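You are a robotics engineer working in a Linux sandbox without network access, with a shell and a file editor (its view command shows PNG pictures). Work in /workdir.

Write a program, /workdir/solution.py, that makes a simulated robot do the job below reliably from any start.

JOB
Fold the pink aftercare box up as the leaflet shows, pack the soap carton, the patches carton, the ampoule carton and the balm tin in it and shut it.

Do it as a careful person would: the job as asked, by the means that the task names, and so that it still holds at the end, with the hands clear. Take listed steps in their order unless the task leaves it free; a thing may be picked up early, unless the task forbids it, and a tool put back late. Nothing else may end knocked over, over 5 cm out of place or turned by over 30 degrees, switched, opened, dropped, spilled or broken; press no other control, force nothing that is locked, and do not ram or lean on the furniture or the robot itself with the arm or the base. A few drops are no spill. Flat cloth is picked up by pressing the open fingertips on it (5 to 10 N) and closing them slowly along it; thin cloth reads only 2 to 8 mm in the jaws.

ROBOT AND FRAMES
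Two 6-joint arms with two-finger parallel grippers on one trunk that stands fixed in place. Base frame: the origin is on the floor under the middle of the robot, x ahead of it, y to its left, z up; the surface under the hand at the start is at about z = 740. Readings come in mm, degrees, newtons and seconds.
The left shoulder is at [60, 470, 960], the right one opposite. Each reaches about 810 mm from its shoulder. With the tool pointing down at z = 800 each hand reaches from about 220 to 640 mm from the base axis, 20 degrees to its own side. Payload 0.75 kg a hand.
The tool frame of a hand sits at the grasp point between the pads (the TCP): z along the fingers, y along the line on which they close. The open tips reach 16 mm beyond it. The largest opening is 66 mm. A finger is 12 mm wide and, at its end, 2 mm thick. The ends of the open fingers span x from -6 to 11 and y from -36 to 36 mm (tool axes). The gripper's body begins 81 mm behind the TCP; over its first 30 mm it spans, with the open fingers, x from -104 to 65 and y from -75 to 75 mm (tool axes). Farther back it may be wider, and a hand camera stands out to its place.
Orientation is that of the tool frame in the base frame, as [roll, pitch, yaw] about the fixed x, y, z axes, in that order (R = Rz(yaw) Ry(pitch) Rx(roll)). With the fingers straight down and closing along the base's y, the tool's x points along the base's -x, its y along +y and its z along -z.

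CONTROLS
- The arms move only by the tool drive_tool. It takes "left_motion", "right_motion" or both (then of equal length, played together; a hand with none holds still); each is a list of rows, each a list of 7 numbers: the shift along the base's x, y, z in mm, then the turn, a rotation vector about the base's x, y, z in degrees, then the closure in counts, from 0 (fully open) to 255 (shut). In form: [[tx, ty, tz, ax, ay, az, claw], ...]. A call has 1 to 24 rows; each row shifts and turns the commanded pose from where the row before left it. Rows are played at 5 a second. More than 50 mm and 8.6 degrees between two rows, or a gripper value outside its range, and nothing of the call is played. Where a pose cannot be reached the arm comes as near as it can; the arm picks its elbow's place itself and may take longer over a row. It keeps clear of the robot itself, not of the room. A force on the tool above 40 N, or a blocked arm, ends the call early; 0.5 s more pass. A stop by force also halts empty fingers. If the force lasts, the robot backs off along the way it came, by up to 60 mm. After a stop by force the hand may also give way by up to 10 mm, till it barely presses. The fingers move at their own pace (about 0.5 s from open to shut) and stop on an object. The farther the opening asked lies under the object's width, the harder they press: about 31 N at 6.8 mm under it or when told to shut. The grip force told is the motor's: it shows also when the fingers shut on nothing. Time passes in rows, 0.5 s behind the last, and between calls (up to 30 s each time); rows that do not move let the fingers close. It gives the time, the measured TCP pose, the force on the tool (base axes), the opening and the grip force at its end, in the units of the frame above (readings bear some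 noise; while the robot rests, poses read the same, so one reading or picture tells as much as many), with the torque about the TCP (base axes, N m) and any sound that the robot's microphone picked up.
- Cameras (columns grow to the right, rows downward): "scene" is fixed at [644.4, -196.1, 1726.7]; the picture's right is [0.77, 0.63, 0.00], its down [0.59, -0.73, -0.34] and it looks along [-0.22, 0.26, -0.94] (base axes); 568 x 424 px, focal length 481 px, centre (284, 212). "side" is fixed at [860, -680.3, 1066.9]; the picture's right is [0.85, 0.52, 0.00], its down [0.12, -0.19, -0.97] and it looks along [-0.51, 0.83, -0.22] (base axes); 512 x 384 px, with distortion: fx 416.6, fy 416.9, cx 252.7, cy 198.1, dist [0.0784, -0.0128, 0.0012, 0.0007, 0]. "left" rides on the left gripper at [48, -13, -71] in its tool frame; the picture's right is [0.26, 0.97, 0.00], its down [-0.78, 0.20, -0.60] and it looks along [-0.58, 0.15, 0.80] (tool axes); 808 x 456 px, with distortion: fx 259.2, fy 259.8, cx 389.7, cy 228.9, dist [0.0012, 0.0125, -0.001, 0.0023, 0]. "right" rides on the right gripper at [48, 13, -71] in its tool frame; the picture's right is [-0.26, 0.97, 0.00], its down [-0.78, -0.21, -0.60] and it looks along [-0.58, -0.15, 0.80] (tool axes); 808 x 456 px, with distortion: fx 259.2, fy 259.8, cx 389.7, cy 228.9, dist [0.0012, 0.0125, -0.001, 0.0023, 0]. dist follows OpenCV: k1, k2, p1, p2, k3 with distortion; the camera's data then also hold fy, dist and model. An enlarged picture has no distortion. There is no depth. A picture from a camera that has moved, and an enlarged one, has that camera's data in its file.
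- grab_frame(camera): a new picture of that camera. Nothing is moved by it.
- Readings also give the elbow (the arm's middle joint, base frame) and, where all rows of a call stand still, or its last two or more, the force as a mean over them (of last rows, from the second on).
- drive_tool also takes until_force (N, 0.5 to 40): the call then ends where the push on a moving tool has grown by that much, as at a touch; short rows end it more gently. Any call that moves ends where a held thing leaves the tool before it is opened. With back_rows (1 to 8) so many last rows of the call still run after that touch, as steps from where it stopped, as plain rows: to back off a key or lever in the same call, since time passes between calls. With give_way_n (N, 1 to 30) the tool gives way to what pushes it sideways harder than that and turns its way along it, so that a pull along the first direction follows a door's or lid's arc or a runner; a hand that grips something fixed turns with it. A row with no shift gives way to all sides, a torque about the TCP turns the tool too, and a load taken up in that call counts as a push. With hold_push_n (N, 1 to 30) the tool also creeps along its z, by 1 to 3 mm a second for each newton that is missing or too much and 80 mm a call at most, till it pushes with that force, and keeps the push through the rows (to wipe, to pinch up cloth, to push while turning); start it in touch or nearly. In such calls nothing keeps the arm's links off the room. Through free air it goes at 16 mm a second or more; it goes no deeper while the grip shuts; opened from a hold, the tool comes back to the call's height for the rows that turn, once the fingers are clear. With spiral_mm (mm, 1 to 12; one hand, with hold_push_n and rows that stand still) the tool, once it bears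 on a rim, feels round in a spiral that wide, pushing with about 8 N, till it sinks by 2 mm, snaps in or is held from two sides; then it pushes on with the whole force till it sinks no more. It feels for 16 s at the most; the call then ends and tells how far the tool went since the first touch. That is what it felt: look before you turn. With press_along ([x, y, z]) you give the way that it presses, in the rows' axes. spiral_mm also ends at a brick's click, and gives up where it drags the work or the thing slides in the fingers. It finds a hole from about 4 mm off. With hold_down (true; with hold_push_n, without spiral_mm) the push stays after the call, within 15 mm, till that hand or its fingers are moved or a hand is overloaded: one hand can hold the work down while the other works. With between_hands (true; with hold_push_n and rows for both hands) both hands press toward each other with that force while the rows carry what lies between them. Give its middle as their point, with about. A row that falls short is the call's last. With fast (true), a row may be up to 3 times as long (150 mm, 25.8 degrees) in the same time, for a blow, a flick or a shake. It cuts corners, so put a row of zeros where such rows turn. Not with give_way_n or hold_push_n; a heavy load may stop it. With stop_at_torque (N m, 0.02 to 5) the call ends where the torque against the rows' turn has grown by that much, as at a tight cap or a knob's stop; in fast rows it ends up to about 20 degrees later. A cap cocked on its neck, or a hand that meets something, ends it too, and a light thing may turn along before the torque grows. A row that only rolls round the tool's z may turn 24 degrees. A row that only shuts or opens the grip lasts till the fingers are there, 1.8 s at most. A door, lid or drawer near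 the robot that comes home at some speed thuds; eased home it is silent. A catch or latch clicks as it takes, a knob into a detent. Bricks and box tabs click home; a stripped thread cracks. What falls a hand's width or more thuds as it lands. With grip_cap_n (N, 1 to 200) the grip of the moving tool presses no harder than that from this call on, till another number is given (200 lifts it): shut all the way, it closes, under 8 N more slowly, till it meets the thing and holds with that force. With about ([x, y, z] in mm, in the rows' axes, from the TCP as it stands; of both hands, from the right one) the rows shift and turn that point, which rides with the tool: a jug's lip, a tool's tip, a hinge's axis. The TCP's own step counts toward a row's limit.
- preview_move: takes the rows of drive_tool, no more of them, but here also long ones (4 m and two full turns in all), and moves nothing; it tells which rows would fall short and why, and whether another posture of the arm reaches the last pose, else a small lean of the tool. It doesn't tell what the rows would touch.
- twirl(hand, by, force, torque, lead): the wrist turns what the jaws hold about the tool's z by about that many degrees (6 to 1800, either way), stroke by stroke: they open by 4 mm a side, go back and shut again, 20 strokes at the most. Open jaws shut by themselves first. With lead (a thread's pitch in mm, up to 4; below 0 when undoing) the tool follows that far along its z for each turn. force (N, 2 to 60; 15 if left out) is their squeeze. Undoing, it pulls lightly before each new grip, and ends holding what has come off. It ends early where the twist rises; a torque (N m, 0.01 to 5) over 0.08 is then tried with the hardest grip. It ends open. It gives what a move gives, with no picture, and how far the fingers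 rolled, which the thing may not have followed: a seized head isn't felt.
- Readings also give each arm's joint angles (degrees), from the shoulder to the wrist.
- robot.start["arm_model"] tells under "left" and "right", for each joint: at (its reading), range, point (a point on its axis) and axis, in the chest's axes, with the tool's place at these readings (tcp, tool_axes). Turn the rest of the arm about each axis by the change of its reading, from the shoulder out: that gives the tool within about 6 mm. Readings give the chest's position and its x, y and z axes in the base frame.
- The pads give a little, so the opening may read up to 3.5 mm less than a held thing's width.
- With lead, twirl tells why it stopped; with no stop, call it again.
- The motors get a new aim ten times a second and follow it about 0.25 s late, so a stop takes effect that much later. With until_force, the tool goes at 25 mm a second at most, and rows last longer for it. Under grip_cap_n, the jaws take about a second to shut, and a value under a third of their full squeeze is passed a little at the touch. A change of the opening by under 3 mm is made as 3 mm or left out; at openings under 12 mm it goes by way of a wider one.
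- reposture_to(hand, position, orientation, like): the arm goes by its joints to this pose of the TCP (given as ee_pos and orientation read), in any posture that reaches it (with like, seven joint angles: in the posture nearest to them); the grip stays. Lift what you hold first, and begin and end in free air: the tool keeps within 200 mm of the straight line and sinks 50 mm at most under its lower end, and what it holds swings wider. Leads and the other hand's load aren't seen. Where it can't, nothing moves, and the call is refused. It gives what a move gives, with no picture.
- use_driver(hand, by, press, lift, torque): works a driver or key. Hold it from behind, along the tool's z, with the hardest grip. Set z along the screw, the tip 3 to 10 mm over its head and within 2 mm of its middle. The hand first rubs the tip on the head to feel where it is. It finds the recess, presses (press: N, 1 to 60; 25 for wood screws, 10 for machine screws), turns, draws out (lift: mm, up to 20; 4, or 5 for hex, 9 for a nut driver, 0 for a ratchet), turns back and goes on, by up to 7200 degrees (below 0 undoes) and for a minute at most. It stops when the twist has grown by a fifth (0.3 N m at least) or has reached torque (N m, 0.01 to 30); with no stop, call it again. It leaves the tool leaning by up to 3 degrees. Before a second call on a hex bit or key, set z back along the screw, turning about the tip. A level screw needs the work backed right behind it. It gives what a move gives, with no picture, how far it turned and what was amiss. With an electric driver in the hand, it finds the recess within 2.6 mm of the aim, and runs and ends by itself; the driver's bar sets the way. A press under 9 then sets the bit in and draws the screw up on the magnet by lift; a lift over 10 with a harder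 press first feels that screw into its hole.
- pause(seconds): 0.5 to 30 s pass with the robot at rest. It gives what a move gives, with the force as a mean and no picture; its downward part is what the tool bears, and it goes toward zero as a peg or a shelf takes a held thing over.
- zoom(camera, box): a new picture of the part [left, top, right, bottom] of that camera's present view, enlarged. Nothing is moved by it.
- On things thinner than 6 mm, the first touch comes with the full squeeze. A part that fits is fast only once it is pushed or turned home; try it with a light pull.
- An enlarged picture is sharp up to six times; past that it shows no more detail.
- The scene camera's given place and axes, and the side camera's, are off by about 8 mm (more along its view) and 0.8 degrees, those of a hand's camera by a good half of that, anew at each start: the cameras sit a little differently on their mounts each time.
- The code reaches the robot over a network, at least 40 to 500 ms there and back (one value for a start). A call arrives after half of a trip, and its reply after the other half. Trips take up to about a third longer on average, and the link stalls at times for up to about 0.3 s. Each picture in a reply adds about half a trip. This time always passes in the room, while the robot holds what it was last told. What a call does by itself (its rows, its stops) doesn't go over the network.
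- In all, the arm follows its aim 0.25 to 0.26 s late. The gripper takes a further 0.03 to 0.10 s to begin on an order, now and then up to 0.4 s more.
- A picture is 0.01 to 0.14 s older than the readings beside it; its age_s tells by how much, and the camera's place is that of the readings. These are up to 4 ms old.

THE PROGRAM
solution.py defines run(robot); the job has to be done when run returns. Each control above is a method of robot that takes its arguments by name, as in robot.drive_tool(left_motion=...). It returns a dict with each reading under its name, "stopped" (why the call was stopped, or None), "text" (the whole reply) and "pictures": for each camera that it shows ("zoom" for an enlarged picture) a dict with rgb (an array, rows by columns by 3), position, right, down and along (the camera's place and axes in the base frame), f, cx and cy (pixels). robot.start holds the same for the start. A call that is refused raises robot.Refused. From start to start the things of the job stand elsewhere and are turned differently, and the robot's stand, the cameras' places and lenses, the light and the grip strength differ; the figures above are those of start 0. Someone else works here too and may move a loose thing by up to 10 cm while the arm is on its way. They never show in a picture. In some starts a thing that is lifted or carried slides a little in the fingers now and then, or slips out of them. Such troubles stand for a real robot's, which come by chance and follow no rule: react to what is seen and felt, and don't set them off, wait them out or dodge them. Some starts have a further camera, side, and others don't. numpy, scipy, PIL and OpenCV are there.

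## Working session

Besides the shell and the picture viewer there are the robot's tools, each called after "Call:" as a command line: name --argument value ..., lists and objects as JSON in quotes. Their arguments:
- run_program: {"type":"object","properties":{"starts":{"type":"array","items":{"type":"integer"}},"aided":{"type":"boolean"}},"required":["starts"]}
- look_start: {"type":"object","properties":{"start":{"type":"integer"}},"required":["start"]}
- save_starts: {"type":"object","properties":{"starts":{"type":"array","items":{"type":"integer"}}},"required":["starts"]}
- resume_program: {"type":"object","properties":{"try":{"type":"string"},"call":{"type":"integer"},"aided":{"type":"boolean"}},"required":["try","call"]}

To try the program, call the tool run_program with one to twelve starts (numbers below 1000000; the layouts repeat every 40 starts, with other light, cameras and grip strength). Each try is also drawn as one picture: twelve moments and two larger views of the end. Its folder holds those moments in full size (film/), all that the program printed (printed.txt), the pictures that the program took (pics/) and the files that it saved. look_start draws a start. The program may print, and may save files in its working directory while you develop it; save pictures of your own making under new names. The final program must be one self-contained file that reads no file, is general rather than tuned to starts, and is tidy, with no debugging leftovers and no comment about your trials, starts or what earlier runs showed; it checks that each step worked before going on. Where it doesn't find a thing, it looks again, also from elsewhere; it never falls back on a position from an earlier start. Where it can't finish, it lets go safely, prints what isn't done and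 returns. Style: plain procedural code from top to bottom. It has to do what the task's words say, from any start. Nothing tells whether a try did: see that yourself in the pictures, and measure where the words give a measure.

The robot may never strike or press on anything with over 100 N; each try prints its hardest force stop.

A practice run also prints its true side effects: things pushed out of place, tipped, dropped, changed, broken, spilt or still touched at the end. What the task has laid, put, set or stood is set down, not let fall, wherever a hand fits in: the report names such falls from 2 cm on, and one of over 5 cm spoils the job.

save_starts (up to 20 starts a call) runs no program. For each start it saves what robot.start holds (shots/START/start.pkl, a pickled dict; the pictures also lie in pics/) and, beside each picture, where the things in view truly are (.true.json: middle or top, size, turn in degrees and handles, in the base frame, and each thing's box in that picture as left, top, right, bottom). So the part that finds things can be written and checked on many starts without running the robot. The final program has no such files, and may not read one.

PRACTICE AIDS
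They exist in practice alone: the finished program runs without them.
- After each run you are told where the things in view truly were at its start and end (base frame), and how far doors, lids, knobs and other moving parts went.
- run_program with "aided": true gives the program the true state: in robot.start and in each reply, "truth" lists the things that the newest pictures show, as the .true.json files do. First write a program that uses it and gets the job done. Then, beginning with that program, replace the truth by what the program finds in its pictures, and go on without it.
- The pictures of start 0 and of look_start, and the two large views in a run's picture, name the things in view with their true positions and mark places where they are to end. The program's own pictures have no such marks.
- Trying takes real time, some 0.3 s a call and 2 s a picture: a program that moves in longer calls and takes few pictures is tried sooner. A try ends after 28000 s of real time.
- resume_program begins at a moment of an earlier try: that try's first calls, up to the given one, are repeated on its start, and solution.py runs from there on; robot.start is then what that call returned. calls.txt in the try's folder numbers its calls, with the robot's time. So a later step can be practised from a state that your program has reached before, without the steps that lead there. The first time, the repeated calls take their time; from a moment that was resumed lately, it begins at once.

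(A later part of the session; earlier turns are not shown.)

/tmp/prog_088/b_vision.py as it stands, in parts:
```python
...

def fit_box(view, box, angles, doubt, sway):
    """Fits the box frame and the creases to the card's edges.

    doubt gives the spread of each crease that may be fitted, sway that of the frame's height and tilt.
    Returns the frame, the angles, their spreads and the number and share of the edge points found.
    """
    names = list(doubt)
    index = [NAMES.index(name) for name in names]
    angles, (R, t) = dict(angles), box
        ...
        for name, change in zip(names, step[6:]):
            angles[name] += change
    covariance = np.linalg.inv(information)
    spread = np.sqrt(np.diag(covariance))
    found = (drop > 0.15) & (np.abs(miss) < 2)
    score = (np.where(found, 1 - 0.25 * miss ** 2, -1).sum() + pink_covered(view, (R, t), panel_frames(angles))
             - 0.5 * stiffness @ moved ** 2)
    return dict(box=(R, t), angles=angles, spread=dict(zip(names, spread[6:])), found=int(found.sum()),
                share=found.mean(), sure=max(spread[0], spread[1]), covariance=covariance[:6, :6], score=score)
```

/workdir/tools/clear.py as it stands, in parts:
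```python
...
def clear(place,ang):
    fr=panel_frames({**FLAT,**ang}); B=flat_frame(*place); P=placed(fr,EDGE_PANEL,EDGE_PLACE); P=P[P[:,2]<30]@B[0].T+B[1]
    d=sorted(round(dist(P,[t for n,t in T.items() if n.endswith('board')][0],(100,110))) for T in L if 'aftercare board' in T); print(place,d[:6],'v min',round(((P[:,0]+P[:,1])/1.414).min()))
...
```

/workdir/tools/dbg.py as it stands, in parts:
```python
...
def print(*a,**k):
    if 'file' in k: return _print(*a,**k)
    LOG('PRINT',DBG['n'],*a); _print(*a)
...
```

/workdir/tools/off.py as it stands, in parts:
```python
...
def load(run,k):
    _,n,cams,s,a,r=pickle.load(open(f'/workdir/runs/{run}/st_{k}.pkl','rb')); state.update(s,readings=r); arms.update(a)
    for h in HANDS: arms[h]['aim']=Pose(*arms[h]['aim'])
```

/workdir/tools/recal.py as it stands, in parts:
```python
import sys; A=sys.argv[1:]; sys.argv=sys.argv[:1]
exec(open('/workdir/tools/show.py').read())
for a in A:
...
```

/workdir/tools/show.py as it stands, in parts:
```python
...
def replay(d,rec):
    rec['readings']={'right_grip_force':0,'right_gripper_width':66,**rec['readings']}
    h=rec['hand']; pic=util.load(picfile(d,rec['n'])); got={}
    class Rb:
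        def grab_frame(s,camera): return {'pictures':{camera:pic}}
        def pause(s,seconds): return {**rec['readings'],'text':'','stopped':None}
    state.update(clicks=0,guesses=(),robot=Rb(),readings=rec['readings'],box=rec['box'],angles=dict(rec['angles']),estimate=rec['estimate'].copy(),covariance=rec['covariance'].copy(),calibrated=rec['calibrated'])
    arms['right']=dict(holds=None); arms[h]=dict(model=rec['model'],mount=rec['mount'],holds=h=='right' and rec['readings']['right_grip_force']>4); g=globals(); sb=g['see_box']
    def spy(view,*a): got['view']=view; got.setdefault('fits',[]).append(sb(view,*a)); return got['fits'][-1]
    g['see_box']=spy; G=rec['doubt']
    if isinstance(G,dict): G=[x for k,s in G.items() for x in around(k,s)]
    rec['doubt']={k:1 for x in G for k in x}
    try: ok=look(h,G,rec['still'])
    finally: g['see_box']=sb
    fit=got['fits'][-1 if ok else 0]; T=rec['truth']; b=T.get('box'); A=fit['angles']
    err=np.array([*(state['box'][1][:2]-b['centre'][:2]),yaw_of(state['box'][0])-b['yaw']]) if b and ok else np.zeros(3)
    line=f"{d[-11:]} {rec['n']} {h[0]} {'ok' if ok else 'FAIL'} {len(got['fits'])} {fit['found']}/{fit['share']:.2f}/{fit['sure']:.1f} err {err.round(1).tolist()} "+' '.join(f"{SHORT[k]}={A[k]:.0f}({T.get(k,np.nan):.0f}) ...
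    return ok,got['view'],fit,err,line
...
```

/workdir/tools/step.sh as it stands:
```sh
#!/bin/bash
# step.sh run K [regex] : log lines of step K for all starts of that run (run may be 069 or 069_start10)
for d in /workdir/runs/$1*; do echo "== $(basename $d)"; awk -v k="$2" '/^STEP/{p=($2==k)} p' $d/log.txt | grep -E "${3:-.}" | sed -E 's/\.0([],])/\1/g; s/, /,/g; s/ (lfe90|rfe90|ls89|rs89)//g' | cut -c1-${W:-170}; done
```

View /tmp/a.png

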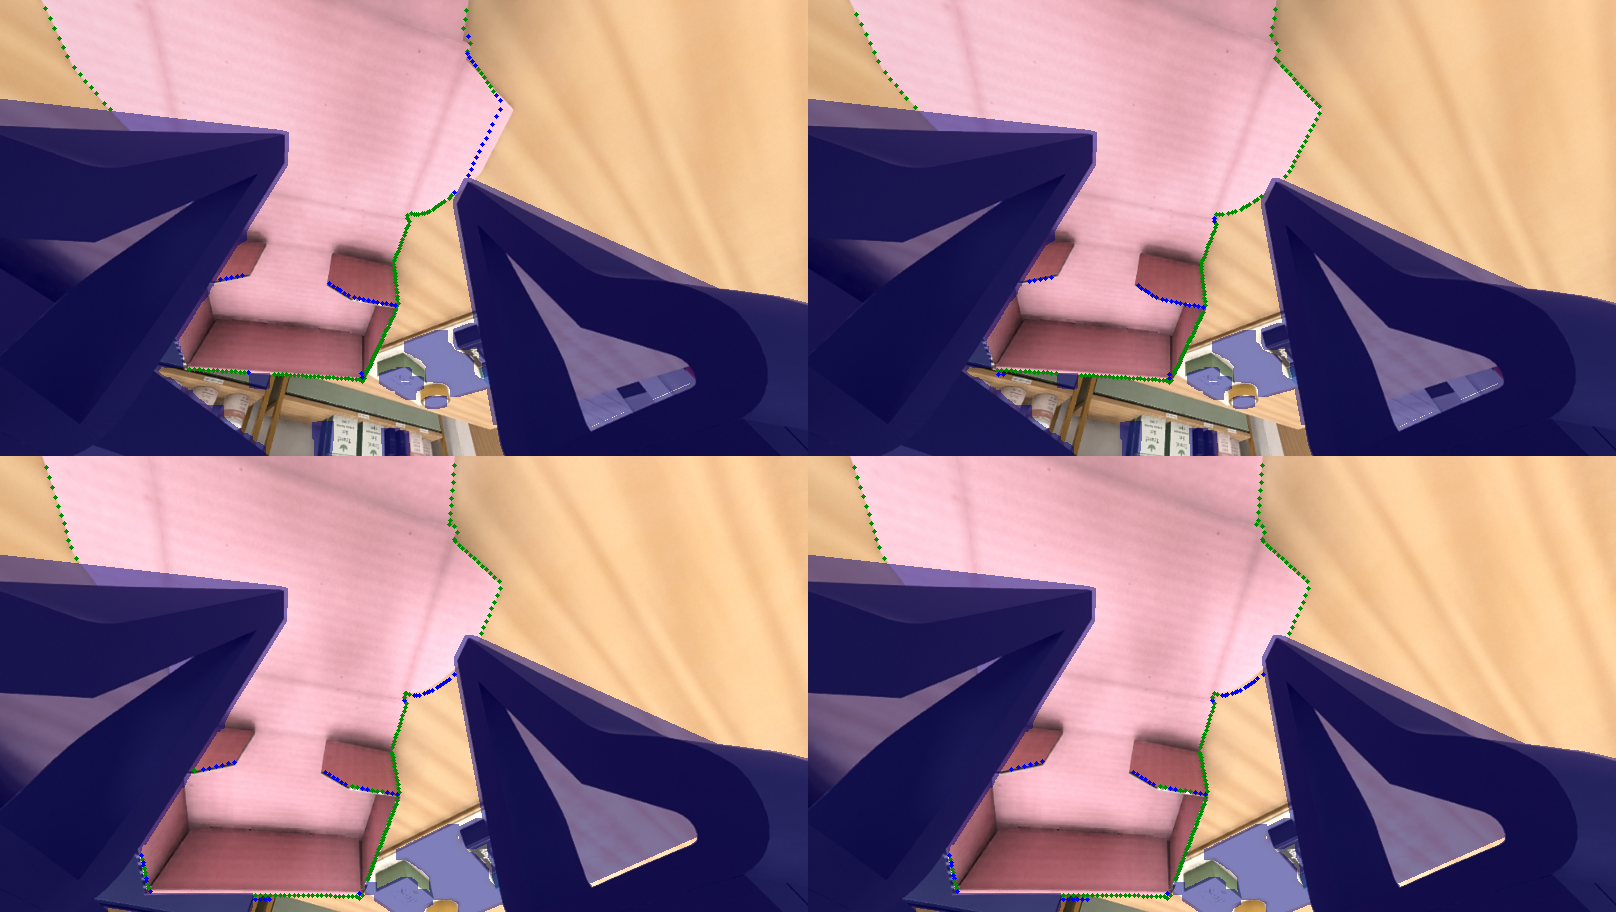

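```bash
cd /workdir && cat > tools/rolls.py <<'E'
import glob,re,pickle,sys,numpy as np
out=[]
for d in sorted(sum([glob.glob(f'/workdir/runs/{a}_start*') for a in sys.argv[1:]],[])):
    try: L=pickle.load(open(d+'/looks.pkl','rb'))
    except Exception: continue
    tr=open(d+'/trace.txt').read().split('\n'); log=open(d+'/log.txt').read(); k=0
    bends=re.findall(r'bend_panel \d+ inner wall',log); wt=[r['truth']['wall top'] for r in L if 'wall top' in r['truth']][-1]
    for m in re.finditer(r'roll_front (\d+) ->|PRINT (\d+) Could not roll the front wall in: (.*)',log):
        n=int(m[1] or m[2]); T={}
        for r in L:
            if r['n']<n: T.update(r['truth']); last=r
        est=re.search(r'look %d .*wt=(-?\d+).*iw=(-?\d+)'%last['n'],log); err=re.search(r'look %d .*err (\S+)'%last['n'],log)[1]
        rows=[l for l in tr if l and last['n']<int(l.split()[0])<=n]; rf=[l for l in rows if 'roll_front' in l]
        out.append((T['inner wall']+T['wall top'],f"{d[-12:].replace('start','').strip('/')} #{k} hook {T['inner wall']+T['wall top']:.0f} (wt {T['wall top']:.0f}) est {est and int(est[1])+int(est[2])} sides {T['left side']:.0f},{T['right side']:.0f} bends {len(bends)} n {sum('bear_down' in l for l in rows)} endwt {wt:.0f} {len(rf)>2 and re.search(r'off (.*?) F',rf[1])[1]} w {len(rf)>2 and re.search(r'w (.*?)/',rf[2])[1]} {(m[3] or 'ok')[4:20]}")); k+=1
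for _,l in sorted(out): print(l)
E
python tools/rolls.py 089 094 095 097 098
```

```text
097_110 #2 hook 33 (wt -1) est 36 sides 76,76 bends 1 n 12 endwt 91 [1.7,-0.3,-1.3] w 56.1 inner wall meets
098_122 #1 hook 36 (wt -1) est 45 sides 75,76 bends 1 n 0 endwt 94 [1.8,1.1,1.1] w 61.4 far finger has c
098_122 #2 hook 38 (wt -1) est 45 sides 75,76 bends 1 n 0 endwt 94 [2.4,0.9,1.2] w 60.5 far finger has c
098_122 #3 hook 38 (wt -1) est 44 sides 74,76 bends 1 n 0 endwt 94 [0.9,2,0.3] w 61.8 far finger has c
098_122 #4 hook 40 (wt -1) est 47 sides 74,75 bends 1 n 0 endwt 94 [1.3,0.9,-0.1] w 62.4 far finger has c
098_122 #5 hook 41 (wt -1) est 43 sides 74,75 bends 1 n 13 endwt 94 [2.5,0.7,0.2] w 51.8 
097_110 #1 hook 42 (wt -0) est 47 sides 76,76 bends 1 n 0 endwt 91 [0.6,-1.1,-1.8] w 60.2 far finger has c
097_110 #0 hook 42 (wt 1) est 50 sides 78,76 bends 1 n 12 endwt 91 [1.1,0.3,0.6] w 56.8 inner wall meets
097_110 #3 hook 43 (wt 0) est 44 sides 75,75 bends 1 n 11 endwt 91 [1.1,0.9,0.7] w 52.0 
098_122 #0 hook 43 (wt 1) est 46 sides 77,78 bends 1 n 0 endwt 94 [1.1,-0.3,-0] w 61.4 far finger has c
098_120 #1 hook 44 (wt -1) est 44 sides 74,75 bends 1 n 10 endwt 82 [0.1,1.8,0.9] w 52.2 
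098_120 #0 hook 44 (wt 1) est 45 sides 76,77 bends 1 n 12 endwt 82 [0.8,0.2,0.1] w 56.8 inner wall meets
095_73 #0 hook 48 (wt 1) est 49 sides 76,76 bends 1 n 11 endwt 92 [-0.9,-0.6,-0.4] w 51.6 
095_88 #0 hook 49 (wt 1) est 56 sides 77,78 bends 1 n 5 endwt 92 [1.5,-0.5,0.4] w 51.7 right hand canno
095_85 #0 hook 50 (wt 1) est 50 sides 78,79 bends 2 n 10 endwt 93 [0.2,1.1,0.7] w 52.2 
089_49 #0 hook 51 (wt 1) est 58 sides 77,76 bends 1 n 10 endwt 81 [1.5,0.2,0.3] w 52.2 
097_112 #0 hook 51 (wt 1) est 52 sides 78,79 bends 1 n 10 endwt 92 [0,-0,2] w 52.1 
095_79 #0 hook 52 (wt 1) est 52 sides 77,79 bends 1 n 10 endwt 92 [0.5,0.9,-0.2] w 52.0 
097_93 #0 hook 52 (wt 1) est 54 sides 76,78 bends 1 n 11 endwt 92 [0.3,-0.8,-0.5] w 52.3 
094_72 #0 hook 52 (wt 1) est 48 sides 77,76 bends 1 n 12 endwt 94 [0.8,1.6,0.4] w 52.2 
098_94 #0 hook 52 (wt 1) est 58 sides 75,79 bends 1 n 10 endwt 88 [1,-0.9,1.1] w 52.1 
089_48 #0 hook 53 (wt 1) est 59 sides 78,82 bends 1 n 10 endwt 72 [-0,-0.3,0.5] w 52.1 
095_91 #0 hook 53 (wt 1) est 52 sides 77,73 bends 2 n 11 endwt 88 [0.9,1,1.6] w 52.4 
089_45 #0 hook 53 (wt 1) est 60 sides 77,77 bends 2 n 11 endwt 78 [1.4,0.4,1.2] w 51.9 
095_90 #0 hook 53 (wt 1) est 54 sides 78,79 bends 2 n 10 endwt 91 [1.2,-0.2,0.2] w 52.1 
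097_108 #0 hook 53 (wt 1) est 51 sides 78,78 bends 2 n 10 endwt 92 [0.3,1.4,-0.3] w 52.1 
095_83 #0 hook 53 (wt 1) est 56 sides 75,78 bends 2 n 0 endwt 90 [1.3,-1.9,-2.6] w 63.4 far finger has c
095_78 #0 hook 54 (wt 1) est 53 sides 77,79 bends 2 n 11 endwt 92 [-0.7,-0.2,-2.4] w 51.8 
095_89 #0 hook 54 (wt 1) est 51 sides 76,77 bends 1 n 11 endwt 85 [1.5,-1.3,0] w 52.0 
098_106 #0 hook 54 (wt 1) est 55 sides 76,77 bends 1 n 10 endwt 94 [0.1,0.6,-0] w 52.4 
089_55 #0 hook 54 (wt 1) est 54 sides 78,76 bends 2 n 10 endwt 77 [-0.2,0.5,0.3] w 52.1 
089_54 #0 hook 54 (wt 1) est 51 sides 75,78 bends 1 n 10 endwt 75 [1,2.3,-0.7] w 52.5 
095_88 #1 hook 54 (wt 1) est 59 sides 80,80 bends 1 n 4 endwt 92 [1.2,0.9,1.7] w 51.9 right hand canno
097_105 #0 hook 54 (wt 1) est 55 sides 76,79 bends 2 n 11 endwt 93 [1,0.5,0.1] w 52.2 
094_80 #0 hook 54 (wt 1) est 54 sides 76,76 bends 2 n 11 endwt 95 [-0.4,-0.2,-0.2] w 52.3 
098_117 #0 hook 54 (wt 1) est 62 sides 78,78 bends 2 n 11 endwt 91 [2.1,1.5,0.1] w 53.5 
097_95 #0 hook 54 (wt 1) est 68 sides 77,77 bends 2 n 10 endwt 94 [0.6,-0,0.1] w 52.1 
089_47 #0 hook 54 (wt 1) est 52 sides 77,80 bends 2 n 11 endwt 80 [-0.8,0,-1.5] w 52.5 
094_78 #0 hook 54 (wt 1) est 54 sides 78,75 bends 2 n 11 endwt 81 [-0,0.1,1.3] w 52.1 
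098_121 #0 hook 54 (wt 1) est 56 sides 73,78 bends 2 n 12 endwt 92 [0.6,0.7,0.1] w 52.2 
089_52 #0 hook 54 (wt 1) est 54 sides 77,77 bends 2 n 11 endwt 80 [0.3,1.9,1.1] w 52.2 
094_74 #0 hook 54 (wt 1) est 62 sides 78,73 bends 2 n 11 endwt 84 [-0.3,0.4,1.4] w 52.2 
095_83 #1 hook 54 (wt 1) est 56 sides 74,75 bends 2 n 11 endwt 90 [-0.5,1.4,-0.1] w 52.2 
098_113 #0 hook 54 (wt 1) est 58 sides 78,78 bends 1 n 10 endwt 94 [0.5,0.6,-0] w 52.3 
098_114 #0 hook 55 (wt 1) est 54 sides 77,78 bends 2 n 10 endwt 93 [-0.3,-0.7,-0.9] w 52.0 
095_86 #0 hook 55 (wt 1) est 52 sides 78,80 bends 2 n 11 endwt 92 [0.5,-0.6,0.1] w 52.5 
095_92 #0 hook 55 (wt 1) est 51 sides 76,77 bends 2 n 11 endwt 92 [0.2,-1,-0.1] w 52.0 
097_106 #0 hook 55 (wt 1) est 57 sides 76,78 bends 1 n 11 endwt 92 [1.5,0,-0.4] w 52.4 
095_88 #2 hook 55 (wt 1) est 60 sides 80,80 bends 1 n 10 endwt 92 [1.7,1.6,1.1] w 51.7 
095_87 #0 hook 55 (wt 1) est 112 sides 76,77 bends 2 n 11 endwt 94 [1.2,0.2,-0.2] w 51.8 
094_75 #0 hook 55 (wt 1) est 55 sides 74,81 bends 2 n 10 endwt 74 [0.9,1.4,-0] w 52.3 
094_76 #0 hook 55 (wt 1) est 68 sides 76,75 bends 2 n 11 endwt 77 [1.2,0.7,0.6] w 52.3 
094_79 #0 hook 55 (wt 1) est 54 sides 73,79 bends 2 n 12 endwt 75 [0,-1.2,-1.1] w 52.5 
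098_115 #0 hook 55 (wt 1) est 62 sides 77,78 bends 2 n 11 endwt 82 [-0.8,0.8,-1.3] w 51.9 
098_116 #0 hook 55 (wt 1) est 60 sides 75,78 bends 1 n 10 endwt 81 [-0.1,2.3,0.1] w 52.2 
098_93 #0 hook 55 (wt 1) est 60 sides 75,79 bends 2 n 11 endwt 93 [1.2,1.7,0.7] w 52.3 
097_107 #0 hook 55 (wt 1) est 54 sides 78,79 bends 2 n 11 endwt 91 [0.1,0.9,-0.1] w 52.1 
094_81 #0 hook 55 (wt 1) est 54 sides 78,77 bends 2 n 11 endwt 80 [1.1,1.5,-0.9] w 52.6 
089_46 #0 hook 55 (wt 1) est 62 sides 77,79 bends 2 n 11 endwt 82 [1.4,0.4,-1.5] w 52.6 
097_114 #0 hook 56 (wt 1) est 55 sides 75,80 bends 2 n 13 endwt 94 [0.9,0.4,-0.6] w 52.0 
094_82 #0 hook 56 (wt 1) est 58 sides 77,78 bends 2 n 10 endwt 81 [0.4,-0.6,0.7] w 52.4 
097_111 #0 hook 56 (wt 1) est 67 sides 74,76 bends 2 n 11 endwt 90 [2.1,-0.3,0.6] w 51.8 
089_44 #0 hook 56 (wt 1) est 68 sides 77,77 bends 2 n 10 endwt 81 [0.1,1.7,0.1] w 52.3 
089_50 #0 hook 56 (wt 1) est 56 sides 78,76 bends 2 n 10 endwt 84 [0.9,1,2.3] w 52.1 
098_110 #0 hook 56 (wt 1) est 55 sides 78,80 bends 2 n 11 endwt 89 [-0.4,-1.5,-0] w 52.0 
094_71 #0 hook 56 (wt 1) est 61 sides 77,79 bends 2 n 11 endwt 75 [1.3,0.7,-0.2] w 52.0 
094_77 #0 hook 56 (wt 1) est 55 sides 76,78 bends 2 n 10 endwt 81 [0.4,1.4,0.5] w 51.8 
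089_51 #0 hook 56 (wt 1) est 59 sides 78,78 bends 2 n 10 endwt 78 [-1,1.1,0.3] w 52.1 
097_109 #0 hook 58 (wt 1) est 68 sides 74,79 bends 1 n 10 endwt 92 [1.2,-0.4,-0.2] w 52.0 
089_53 #0 hook 58 (wt 1) est 68 sides 79,74 bends 2 n 12 endwt 83 [0.5,1.1,1.2] w 52.4 
095_88 #3 hook 111 (wt 41) est 118 sides 83,83 bends 1 n 7 endwt 92 [1,1.2,2.1] w 51.7 
```

```bash
cd /workdir && cat prog/j_shut.py; for s in 116 120; do tools/step.sh 098_start$s 15 | cut -c1-170; done
```

```text
# ---------------------------------------------------------------- shutting the lid

SHUTTING_PLACE = (350, 55, -42)
AJAR = 148.0   # the sum of the back wall's and the lid's angles at which the right hand takes over


def corner_pose(wall, total, r, width, push=0, off=(0, 0, 0)):
    """The left hand's front finger lies on the lid, r from its crease, and its rear one behind the back wall."""
    tilt = np.interp(total, (50, 100, AJAR), (40, 46, 48))
    out = 2.5 + max(0, (123 - r) * np.tan(np.radians(115 - tilt - total))) * (total < 100)
    return pose(lid_point(wall, total, r, out) + off, lean(0, -tilt), (-1, 0, 0), width, -1, push * slope(total + 90))


def backing_pose(r, push=0, off=(0, 0, 0)):
    """The left hand's front finger keeps the lid ajar, and its rear one pushes on the back wall with this force."""
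    tip = lid_point(90, AJAR, r, 2.5)
    return pose(tip + off, lean(0, -48), (-1, 0, 0), (68.5 - tip[1]) / cosd(48), -1, (0, -push, -100 / r))


def backstop_pose(y, z=38, push=0):
    return pose((0, y, z), lean(-35, 40), (0, -1, 0), 24, push=(0, push, 0))


def front_view():
    return pose((0, -120, 130), lean(0, 30), (0, -1, 0), OPEN)


def tuck_pose(total, flap, push=0, off=(0, 0, 0)):
    """The right hand's near fingertip lies on the flap, and its far one on the lid or just over it."""
    inward = slope(total + flap + 90)
    tip = lid_point(90, total, 123.2) + 22 * slope(total + flap) - 1.2 * inward
    return pose(tip + off, lean(0, max(3, total - 149)), (-1, 0, 0), 44, -1, push * inward)


def press_pose(total, push=0, up=0, width=OPEN):
    """The right hand's far fingertip lies on the lid, and its near one is in front of it."""
    return pose(lid_point(90, total, 82, 1.2) + up * UP, lean(0, 3), (-1, 0, 0), width, 1, -push * UP)


def swing_lid_over():
    """The right hand keeps the box from sliding while the left stands the back wall up and bends the lid over."""
    wall, start = lid_angles()
    lid = start - wall
    # once the lid's crease is soft, the push has to come close to it, or the wings land on the back ears
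    soft = lid > 20
    rising = [(now, total, np.interp(total, (80, 100), (85, 10 if soft else 44)),
               12 if soft else np.interp(total, (60, 90), (46, OPEN)))
              for now, total in np.linspace((wall, start), (90, 90 + max(lid, 10)), 7)]
    bending = [] if soft else [(90, total, 44, OPEN, 7) for total in (115, 130)]
    rise('left', 220)
    travel('left', corner_pose(*rising[0], off=(0, 32, 150)))
    travel('right', backstop_pose(-90, 110))
    go(right=backstop_pose(-88))
    go(30, right=backstop_pose(-73))
    go(left=[corner_pose(*rising[0], off=off) for off in ((0, 32, 5), 8 * slope(start - 90))])
    go(50, cap=30, left=[corner_pose(*stage, np.interp(stage[0], (wall, 90), (1, 2.5 + soft))) for stage in rising])
    go(40, left=[corner_pose(*stage) for stage in bending] + [backing_pose(44, 4)] * 2, right=backstop_pose(-73, push=4 if soft else 6))
    if off_aim('left')[2] > 9:
        raise Trouble('the lid meets resistance')
    wait(3)
    go(30, left=[backing_pose(44, 0.5)] * 3, right=backstop_pose(-73, push=1))
    go(right=[backstop_pose(-100, 45), backstop_pose(-125, 80), front_view()])
    state['angles'].update({'back wall': 90, 'lid': AJAR - 90})
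    if not look('right', [{'lid': lid} for lid in range(42, 75, 4)] + LID_STAGES) or lid_angles()[1] < 134:
        raise Trouble('the lid has slipped from under the left hand')


def tuck_flap():
    """The right hand bends the flap, guides it in behind the front wall and presses the lid home.

    The left hand keeps the box from sliding away, from where it now touches the back wall.
    """
    start, flap = lid_angles()[1], state['angles']['flap']
    behind = np.array([0, tip_now('left', 1)[1] - 70.5, 0])
    go(right=[tuck_pose(start, flap, off=off) for off in ((0, -20, 45), (0, 2, 25), (0, 0, 5))])
    for share in (0.33, 0.67, 1):
        go(40, cap=30, right=tuck_pose(start, flap + share * (99 - flap), 6.5 * share),
           left=backing_pose(44 - 24 * share, 5 * share, behind))
    stages = [stage for stage in ((150, 105), (155, 109), (159, 109), (163, 107), (167, 103)) if stage[0] > start]
    for deeper in (0, 6, 12):
        if bear_down('right', [tuck_pose(*stage, 7, (0, deeper, 0)) for stage in stages], 40, 5, 4):
            break
    else:
        raise Trouble('the flap lands on the front wall')
    go(40, right=[press_pose(173, 3, width=50), press_pose(177, 3), press_pose(182, 7)], left=backing_pose(20, 2, behind + 3 * UP))
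    wait(4)
    go(30, right=[press_pose(180), press_pose(180, up=20)], left=backing_pose(44, off=(0, 30, 20)))
    go(right=press_pose(180, up=90), left=backing_pose(44, off=(0, 60, 130)))
    state['angles'].update(SHUT_LID)


def settle_front():
    """The right hand presses the doubled front wall down once more, now that the flap leans on it."""
    def at(y, height, press=0):
        return pose((0, y, height), lean(0, -8), (0, -1, 0), push=-press * UP)

    state['angles'].update(SHUT_LID)
    approach('right', front_view)
    travel('right', at(-61, 100))
    aim = land_on_ridge('right', at, -61)
    go(25, right=at(aim, 54, 25))
    wait(4)
    go(60, right=[at(aim, 56), at(aim, 110)])
    park('right')


def shut_lid():
    for _ in range(3):
        park('left')
        shift_box(*SHUTTING_PLACE, 15)
        approach('right', front_view, around('flap', 20))
        park('right')
        look_at_lid(still=True)
        if lid_angles()[1] < 130:
            swing_lid_over()
            tuck_flap()
            park('right')
            look_at_lid()
        if lid_angles()[1] > 172:
            park('left')
            settle_front()
            look_at_lid()
        if lid_angles()[1] > 172:
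            return park('left')
    raise Trouble('the lid does not stay shut')
== 098_start116
STEP 15 shut the lid call 799 t 1658
 look 804 hold_front r   91/0.98/1.3 [316,26,-46] err [4,1,0] nudge 0.0 
 look 815 shut_lid r  direct 238/0.85/0.7 [345,56,-42] err [4,2,0] nudge 0.2 fl=51(46)
 look 819 shut_lid l   198/0.95/0.9 [345,55,-42] err [4,1,-0] nudge 0.2 bw=36(38) lid=1(-0) fl=48(46)
   ~ swing_lid_over 828 wt79 fw90 iw100 bw90 lid58 fl47 rbe90 lbe90 [342,57,-41,0]
 look 832 swing_lid_over r   143/0.96/0.7 [346,57,-41] err [4,0,-0] nudge 0.1 rbe=85(90) bw=91(90) lid=59(58) fl=46(46)
   swing_lid_over 832 ->  
   ~ tuck_flap 846 wt79 bw90 iw100 fl88 fw90 lid93 lbe91 rbe91 [336,51,-41,0]
   tuck_flap 848 ->  
 look 852 shut_lid l   91/0.95/2.1 [341,49,-42] err [5,-2,-1] nudge 0.0 bw=81(88) lid=98(93) fl=85(86)
 look 856 settle_front r   154/0.97/0.7 [340,53,-42] err [4,2,-1] nudge 0.4 
   land_on_ridge 859 right -61 -> -60 
   ~ settle_front 862 wt82 fl86 iw99 fw90 lid92 lw91 ls90 rw90 [336,51,-41,0]
 look 867 shut_lid l   93/0.98/2.2 [340,49,-42] err [5,-1,-1] nudge 0.1 bw=83(88) lid=96(92) fl=85(87)
END call 868 t 1796
   ~ end 869 lbe89 lw91 ls90 bw88 lid92 rbe89 wt81 fl87 [335,50,-41,0]
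== 098_start120
STEP 15 shut the lid call 1007 t 1956
 look 1012 hold_front r   90/0.98/1.3 [319,30,-46] err [1,0,0] nudge 0.1 iw=95(100)
 look 1023 shut_lid r  direct 238/0.78/0.7 [347,51,-42] err [2,-2,1] nudge 0.0 iw=95(101) fl=72(53)
 look 1027 shut_lid l   152/0.96/0.9 [347,51,-42] err [2,-2,1] nudge 0.0 bw=40(37) lid=-3(-0) fl=55(53)
   ~ swing_lid_over 1036 wt78 fw90 iw101 bw90 lid55 fl53 rbe90 lbe90 [347,55,-43,0]
 look 1040 swing_lid_over r   122/0.98/0.8 [349,54,-43] err [2,-1,0] nudge 0.0 bw=92(90) lid=54(56) fl=53(53)
   swing_lid_over 1040 ->  
   ~ tuck_flap 1053 wt78 bw90 iw101 fl88 fw90 lid93 lbe90 rbe90 [340,47,-43,0]
   tuck_flap 1055 ->  
 look 1059 shut_lid l   90/0.95/1.9 [344,44,-43] err [4,-3,-0] nudge 0.0 bw=81(88) lid=98(93) fl=85(87)
 look 1063 settle_front r   157/0.96/0.7 [342,47,-44] err [2,0,-1] nudge 0.4 iw=95(101)
   land_on_ridge 1066 right -61 -> -60 
   ~ settle_front 1069 wt83 fl86 iw98 fw90 lid93 lw90 rw91 ls90 [340,47,-43,0]
 look 1074 shut_lid l   73/0.94/2.2 [344,45,-43] err [4,-2,-0] nudge 0.1 bw=83(88) lid=96(92) fl=85(87)
END call 1075 t 2086
   ~ end 1076 lbe89 lw90 ls90 bw88 lid92 rbe89 wt82 fl87 [340,47,-43,0]
```

```bash
cd /workdir && for d in runs/09[4578]_start*; do awk '/^STEP 4/{f=1} /^STEP 5/{f=0} f&&/bend_panel [0-9]+ inner/{b=1} f&&b&&/look.*fold_flat/{split($(NF-1),a,/[=(]/); split($NF,c,/[=()]/); printf "%d(%d) ", a[2]+c[2], c[3]} END{printf "| "}' $d/log.txt; done
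```

```text
37(44) 57(55) | 56(52) | | 45(44) 58(53) | 41(40) 59(54) | 44(44) 60(54) | 37(42) 56(55) | 41(40) 57(53) | 35(39) 57(54) | 44(40) 57(53) | 41(42) 53(54) | 38(43) 58(55) | 51(47) | 37(38) 57(53) | 54(51) | 40(39) 57(53) | 43(43) 48(43) 52(49) | 45(44) 57(53) | 34(41) 41(41) 52(54) | 52(48) | 58(52) | 40(42) 53(52) | 43(40) 59(52) | 39(37) 58(54) | 39(41) 56(53) | 58(54) | 35(41) 56(54) | 38(39) 55(52) | 63(57) | 49(42) | 39(44) 59(55) | 49(51) | | 42(44) 54(54) | 51(51) | 44(43) 56(53) | 57(53) | 45(47) 53(54) | 56(54) | 40(42) 56(54) | 37(43) 57(54) | 57(54) | 38(41) 55(53) | 48(44) | 34(42) 56(53) | 42(43) 47(43) | 37(41) 58(54) | 54(51) | 
```

```bash
cd /workdir && cat tools/vt.py | head -20; cat > tools/cands.py <<'E'
# cands.py run ... : saves every candidate fit of every doubtful look -> /tmp/cands.pkl
import os; os.environ['OMP_NUM_THREADS']=os.environ['OPENBLAS_NUM_THREADS']='1'
import sys; ARGS=sys.argv[1:]; sys.argv=sys.argv[:1]
exec(open('/workdir/tools/show.py').read()); cv2.setNumThreads(0)
src=open('/workdir/prog/b_vision.py').read(); exec(src[src.index('def fit_box'):].replace("score=score)","score=score,px=pixels.astype('f4'),each=np.where(found,1-0.25*miss**2,-1).astype('f4'),panel=panel.astype('i1'),prior=0.5*stiffness@moved**2)"))
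from multiprocessing import Pool
_fb=fit_box; F=[]
def fit_box(*a): F.append(_fb(*a)); return F[-1]
def job(a):
    d,rec=a; F.clear(); ok,v,fit,err,line=replay(d,rec)
    return dict(d=d,n=rec['n'],hand=rec['hand'],truth=rec['truth'],doubt=list(rec['doubt']),fits=[f for f in F if 'px' in f])
jobs=[(d,r) for a in ARGS for d in sorted(glob.glob('/workdir/runs/'+a+'*')) for r in pickle.load(open(d+'/looks.pkl','rb')) if r['calibrated'] and r['doubt'] and r['ok']]
print(len(jobs),flush=True); out=[]; t=time.time()
with Pool(2) as p:
    for o in p.imap(job,jobs):
        out.append(o)
        if len(out)%100==0 or len(out)==len(jobs): pickle.dump(out,open('/tmp/cands.pkl','wb')); print(len(out),round(time.time()-t),flush=True)
E
timeout 570 python tools/cands.py 098 097 095
```

```text
# vision test helpers
import sys,glob,json,pickle,time; sys.path.insert(0,'/workdir/tools')
import util
for f in sorted(glob.glob('/workdir/prog/[a-z]_*.py')): exec(open(f).read())
def axes(p): return orthonormal([p['right'],p['down'],p['along']])
def draw(view,fit):
    im=view['rgb'].copy(); im[view['open']==0]//=2; im[...,2][view['open']==0]+=60
    pts,pix,n,pan=box_edges(view,fit['box'],panel_frames(fit['angles']))
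    if len(pts):
        off,drop=find_steps(view['pink'],view['open'],pix,n,3)
        for p,o,d in zip(pix,off,drop): cv2.circle(im,(int(p[0]+.5),int(p[1]+.5)),2,(0,140,0) if d>.15 and abs(o)<2 else (0,0,255),-1)
    return im
FLAT={n:0. for n in NAMES[1:]}
1705
100 27
200 53
300 79
400 107
500 137
600 163
700 193
800 219
900 249
1000 278
1100 306
1200 332
1300 362
1400 391
1500 421
1600 451
1700 480
1705 483
```

```bash
cd /workdir && wc -l prog/* && cat prog/e_flat.py
```

```text
   271 prog/a_geometry.py
   209 prog/b_vision.py
   295 prog/c_motion.py
   216 prog/d_looking.py
   264 prog/e_flat.py
   267 prog/f_front.py
   132 prog/g_back.py
   159 prog/h_items.py
   244 prog/i_pack.py
   127 prog/j_shut.py
    71 prog/z_run.py
  2255 total


# ---------------------------------------------------------------- sliding the blank

def in_base(frame, point):
    return frame[1] + frame[0] @ point


def place_of(frame):
    return np.r_[frame[1][:2], yaw_of(frame[0])]


def drag_forces(spots, goal, press):
    """The sideways force at each spot that overcomes the friction under the two pressed panels."""
    now = state['box']
    corners = np.array([(x, y, 0) for x in (-85, 85) for y in (-66, 66, 118, 240)], float)
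    way = np.array([in_base(goal, corner) - in_base(now, corner) for corner in corners]) @ now[0]
    friction = 0.1 * press * way / (np.linalg.norm(way, axis=1)[:, None] + 1)
    lever = (spots['left'] - spots['right']) * (1, 1, 0)
    torque = np.cross(corners - (spots['left'] + spots['right']) / 2, friction).sum(0)[2]
    couple = torque * np.cross(UP, lever) / (lever @ lever)
    return {'left': friction.sum(0) / 2 + couple, 'right': friction.sum(0) / 2 - couple}


def plan_slide(goal):
    """How far toward this frame one slide takes the blank, and where the right hand presses on it.

    All the way, that spot has to be within the hand's reach and clear of the robot's stand.
    """
    now = state['box']
    spots = ((20, -10), (35, 30)) if state['angles']['right front ear'] > 20 else ((40, -95), (40, -30), (55, 25))
    for share, (x, y) in product((1, 0.7, 0.45, 0.25), spots):
        end = flat_frame(*(place_of(now) + share * (place_of(goal) - place_of(now))))
        track = np.array([in_base(frame, (x, y, 0)) for frame in (now, end)])
        if track[:, 0].min() > 285 and np.linalg.norm((track - SHOULDER['right'])[:, :2], axis=1).max() < 700:
            break
    return end, np.array((x, y, CARD))


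def slide_blank(goal, press=13):
    """Both hands press on flat panels and drag the blank toward this frame."""
    now, spots = state['box'], {'left': np.array((-30, 200, CARD))}
    goal, spots['right'] = plan_slide(goal)
    forces = drag_forces(spots, goal, press)

    def at(hand, frame, up=0, push=(0, 0, 0)):
        return reaching_pose(hand, in_base(frame, spots[hand]) + UP * up, push=frame[0] @ push)

    for hand in HANDS:
        rise(hand, 90)
    approach('left', lambda: at('left', state['box'], 130)._replace(width=OPEN))
    if box_shift(now) > 20:
        return
    now = state['box']
    travel('right', at('right', now, 90))
    go(**{hand: [at(hand, now, 80), at(hand, now, 12)] for hand in HANDS})
    go(25, **{hand: [at(hand, now), at(hand, now, push=-press * UP)] for hand in HANDS})
    frames = [flat_frame(*place) for place in np.linspace(place_of(now), place_of(goal), int(box_shift(goal) / 6) + 3)]
    play({hand: [command for frame in frames[:1] * 2 + frames + frames[-1:] * 2
                 for command in commands_for(hand, [at(hand, frame, push=forces[hand] - press * UP)], 200, rows=1)]
          for hand in HANDS})
    state['box'] = goal
    go(**{hand: [at(hand, goal, push=-4 * UP), at(hand, goal), at(hand, goal, 90)] for hand in HANDS})


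def arrange(x, y, yaw, leeway=12):
    """Slides the blank till it lies about here."""
    goal = flat_frame(x, y, yaw)
    if box_shift(goal) < leeway:
        return
    for _ in range(6):
        slide_blank(goal)
        approach('left', lambda: reaching_pose('left', in_base(state['box'], (-30, 200, 130)), OPEN))
        if box_shift(goal) < min(leeway, 10):
            return park('right')
    raise Trouble('the blank does not slide into place')


# ---------------------------------------------------------------- folding a panel that lies flat

# How the left hand takes each panel: the point on its crease, the panel's length, which way the
# tool's x runs along the crease, the hand's lean along the crease, and how hard it presses.
PINCHES = {'left side': ((-86.5, 35), 49.7, -1, 0, 26), 'right side': ((86.5, 0), 49.7, 1, 9, 26),
           'inner wall': ((0, -124.5), 48.5, -1, 0, 24), 'flap': ((0, 240.7), 43.2, 1, 0, 24),
           'right wing': ((82.2, 194), 41.8, 1, 11, 26), 'left wing': ((-82.2, 194), 41.8, 1, 0, 22)}


def pinch_lean(name):
    """The lean keeps the wrist off its singularity, but a leaning tip slips off an edge that lies flat."""
    return PINCHES[name][3] * (fold_of(name) > 4.5)


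def pinch_axes(name):
    """The way out from the crease, the hand's axes when upright, and which finger is the inner one."""
    outward = np.array([*PANELS[name][2], 0.0])
    R = tool_axes(-UP, PINCHES[name][2] * np.cross(UP, outward))
    return outward, R @ turned((0, 1, 0), pinch_lean(name)), -int(np.sign(R[:, 1] @ outward))


def pinch_pose(name, inset, tilt, width, press=0, up=0, squeeze=0):
    """The inner fingertip stands this far inside the crease; the tilt about it raises the outer one."""
    outward, R, inner = pinch_axes(name)
    R = turned(CREASE_AXIS[name], tilt) @ R
    tip = np.array([*PINCHES[name][0], CARD + up]) - inset * outward
    return pose(tip, R[:, 2], R[:, 0], width, inner, -press * UP, squeeze)


def pinch_width(angle, tilt, inset, length):
    """The opening at which the outer finger just touches the panel."""
    edge = np.array([length * cosd(angle) + 1.2 * sind(angle) + inset, length * sind(angle) - 1.2 * cosd(angle) - 1.3])
    height = edge @ (-sind(tilt), cosd(tilt))
    width = edge @ (cosd(tilt), sind(tilt)) - 0.105 * height
    if height > 0:
        width = max(width, (inset * sind(angle) + 1.2 + 1.3 * cosd(angle)) / sind(angle - tilt))
    return width


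def level_tilt(name, inset, width):
    """Feels the tilt at which the inner tip stands on the card and the outer one on the table."""
    inner = pinch_axes(name)[2]
    go(left=[pinch_pose(name, inset - out, 3, width, up=up) for up, out in ((70, 9), (40, 9), (8, 0))])
    go(20, left=[pinch_pose(name, inset, 3, width, press) for press in (0, 13)])
    on_card = tip_now('left', inner)[2]
    lag = tip_now('left', -inner)[2] - on_card - width * sind(3)
    go(20, left=[pinch_pose(name, inset, -2.3, width, 13), pinch_pose(name, inset, -7, width, 13, up=5.3)])
    on_table = tip_now('left', -inner)[2]
    lag += on_table - tip_now('left', inner)[2] + width * sind(7)
    return np.degrees((on_table - on_card - lag / 2) / width) - 0.5


def tip_inset(name):
    """How far inside the crease the inner tip stands."""
    outward, _, inner = pinch_axes(name)
    return (PINCHES[name][0] - tip_now('left', inner)[:2]) @ outward[:2]


def end_pinch(name, inset, tilt):
    """Opens the hand while the inner tip still presses and pulls back from the crease, and takes it up."""
    aim = arms['left']['aim']
    go(40, left=[aim._replace(load=aim.load / 2), pinch_pose(name, inset, tilt, OPEN, 8),
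                 pinch_pose(name, inset, tilt, OPEN, up=8), pinch_pose(name, inset, 5, OPEN, up=8)])
    go(left=pinch_pose(name, inset, 3, OPEN, up=80))
    resync('left')


def edge_squeeze(inset):
    """Where there is room, the jaws stop before the inner tip can slide into the crease and wedge there."""
    return 11 if inset > 14 else SHUT


def shut_on_edge(name, inset):
    """Holds the blank down with one tip, and shuts the other on the flat panel's cut edge. Returns the opening."""
    _, length, _, _, press = PINCHES[name]
    width = min(65, length + inset + 7)
    tilt = level_tilt(name, inset, width) + 0.4
    go(20, left=pinch_pose(name, inset, tilt, width, press))
    go(100, cap=13, left=[pinch_pose(name, inset, tilt + more, length + inset, press, squeeze=edge_squeeze(inset))
                         for more in (0, 0, *np.linspace(0, 3.5, 7))])
    return reading('left', 'gripper_width')


def catch_edge(name, inset):
    """Lifts a flat panel by its cut edge, so far that its crease breaks."""
    span, squeeze = PINCHES[name][1] + inset, edge_squeeze(inset)
    beyond = shut_on_edge(name, inset) - span
    # the tip has to stand on the narrow wall top, or else the wrong one of its two creases breaks
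    if name == 'inner wall' and beyond > 3.5:
        end_pinch(name, inset, 5)
        inset -= beyond - 1
        shut_on_edge(name, inset)
    path, tilt, rest = [pinch_pose(name, inset, 22, span - 1, PINCHES[name][4], squeeze=squeeze)], 22, 9.0
    if pinch_lean(name) == PINCHES[name][3]:
        path, tilt, rest = path + [pinch_pose(name, inset, 48, span - 5, 19, squeeze=squeeze)], 48, 26.0
    go(left=path)
    if reading('left', 'gripper_width') > span - 20:
        wait(4)
    caught = reading('left', 'gripper_width') > span - 20
    if not caught:
        go(left=pinch_pose(name, inset, tilt, path[-1].width, up=5, squeeze=SHUT))
    end_pinch(name, inset, tilt)
    state['angles'].update(creases_for(name, rest if caught else 4.0))


def stroke_plan(angle, goal, inset, length):
    """Panel angle, hand tilt and opening along a stroke that keeps the outer finger under the panel."""
    height = length * sind(angle - 2) - inset * sind(2)
    top = min(44, np.degrees(np.arcsin(min(1, 0.65 * length / inset))))
    touch = inset * sind(top)
    plan = []
    for now in np.linspace(angle, goal, int(max(0, goal - angle) / 9) + 2):
        least = max(min(height, 22), height - 0.6 * (now - angle))
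        tilt = max([2] + [tilt for tilt in np.arange(2, top, 0.5)
                          if length * sind(now - tilt) - inset * sind(tilt) >= least or now - tilt > 90])
        if now > 90 + top:
            tilt = min(tilt, 1 + np.degrees(np.arctan2(touch * sind(now) - 1.2 * cosd(now) - 1.3,
                                                       inset + touch * cosd(now) + 1.2 * sind(now))))
        plan.append((now, tilt, pinch_width(now, tilt, inset, length)))
    return plan


def bend_panel(name, inset, goal):
    """Holds the blank down with one tip, and bends the raised panel on by tilting and shutting the hand."""
    _, length, _, _, press = PINCHES[name]
    outward, angle = pinch_axes(name)[0], fold_of(name)
    go(80, left=[pinch_pose(name, inset, 4, OPEN, up=up) for up in (70, 8)])
    aim = inset + 0.8 * off_aim('left') @ state['box'][0] @ outward
    go(25, left=[pinch_pose(name, aim, 4, OPEN, up=4), pinch_pose(name, aim, 4, OPEN), pinch_pose(name, aim, 2, OPEN, press)])
    inset = felt = tip_inset(name)
    width = min(65, pinch_width(angle, 2, inset, length))
    if angle < 50:
        go(35, cap=8, left=[pinch_pose(name, inset, 2, width, press, squeeze=8)] * 4)
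        extra = reading('left', 'gripper_width') - width
        felt += extra if extra > -5.5 and angle < 40 else 0
    plan = stroke_plan(angle + 8 * (angle >= 40), goal, felt, length)
    while len(plan) > 1:
        part = [step for step in plan[1:] if step[2] > plan[0][2] - 9] or plan[1:2]
        squeeze = 5 if part[0][0] - part[0][1] < 52 else 1
        go(60, cap=8 if part[0][0] < 105 else 11,
           left=[pinch_pose(name, inset, tilt, width, press, squeeze=squeeze) for _, tilt, width in part])
        plan = plan[len(part):]
        reached, tilt, width = plan[0]
        if reading('left', 'gripper_width') > width + 4:
            go(60, left=pinch_pose(name, inset, tilt, reading('left', 'gripper_width'), press, squeeze=squeeze))
            break
    wait(5)
    end_pinch(name, inset, tilt)
    state['angles'].update(creases_for(name, max(angle, 0.6 * (reached - 3))))


def look_at_panel(name):
    """Takes the left hand over a panel, to where it shows against the table, and tells whether the box was in place."""
    before = state['box']
    approach('left', lambda: pinch_pose(name, 75, 3, OPEN, up=90), around(name, max(40, 80 - fold_of(name))))
    return box_shift(before) < 12


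def fold_flat(name, rest, place, inset=7):
    """Folds a panel up from the table till it stays at about this angle; place() puts the box right."""
    length = PINCHES[name][1]
    goal, leeway = rest / 0.6 + 3, 4
    for _ in range(12):
        place()
        in_place = look_at_panel(name)
        angle = fold_of(name)
        if angle > rest - leeway:
            return
        if not in_place:
            continue
        if angle < 15:
            catch_edge(name, inset)
        else:
            deep = min(0.72 * length if goal < 145 else length + 4, 58 - length * cosd(angle))
            reach = 75 + 99.4 * deep / length
            bend_panel(name, deep, min(goal, reach))
            leeway += 2.5 * (reach >= goal)
    raise Trouble(f'the {name} does not stay up')


def fold_left_side():
    fold_flat('left side', 85, lambda: arrange(382, 175, -32, 14))


def fold_right_side():
    fold_flat('right side', 85, lambda: arrange(362, 168, -32, 16))
```

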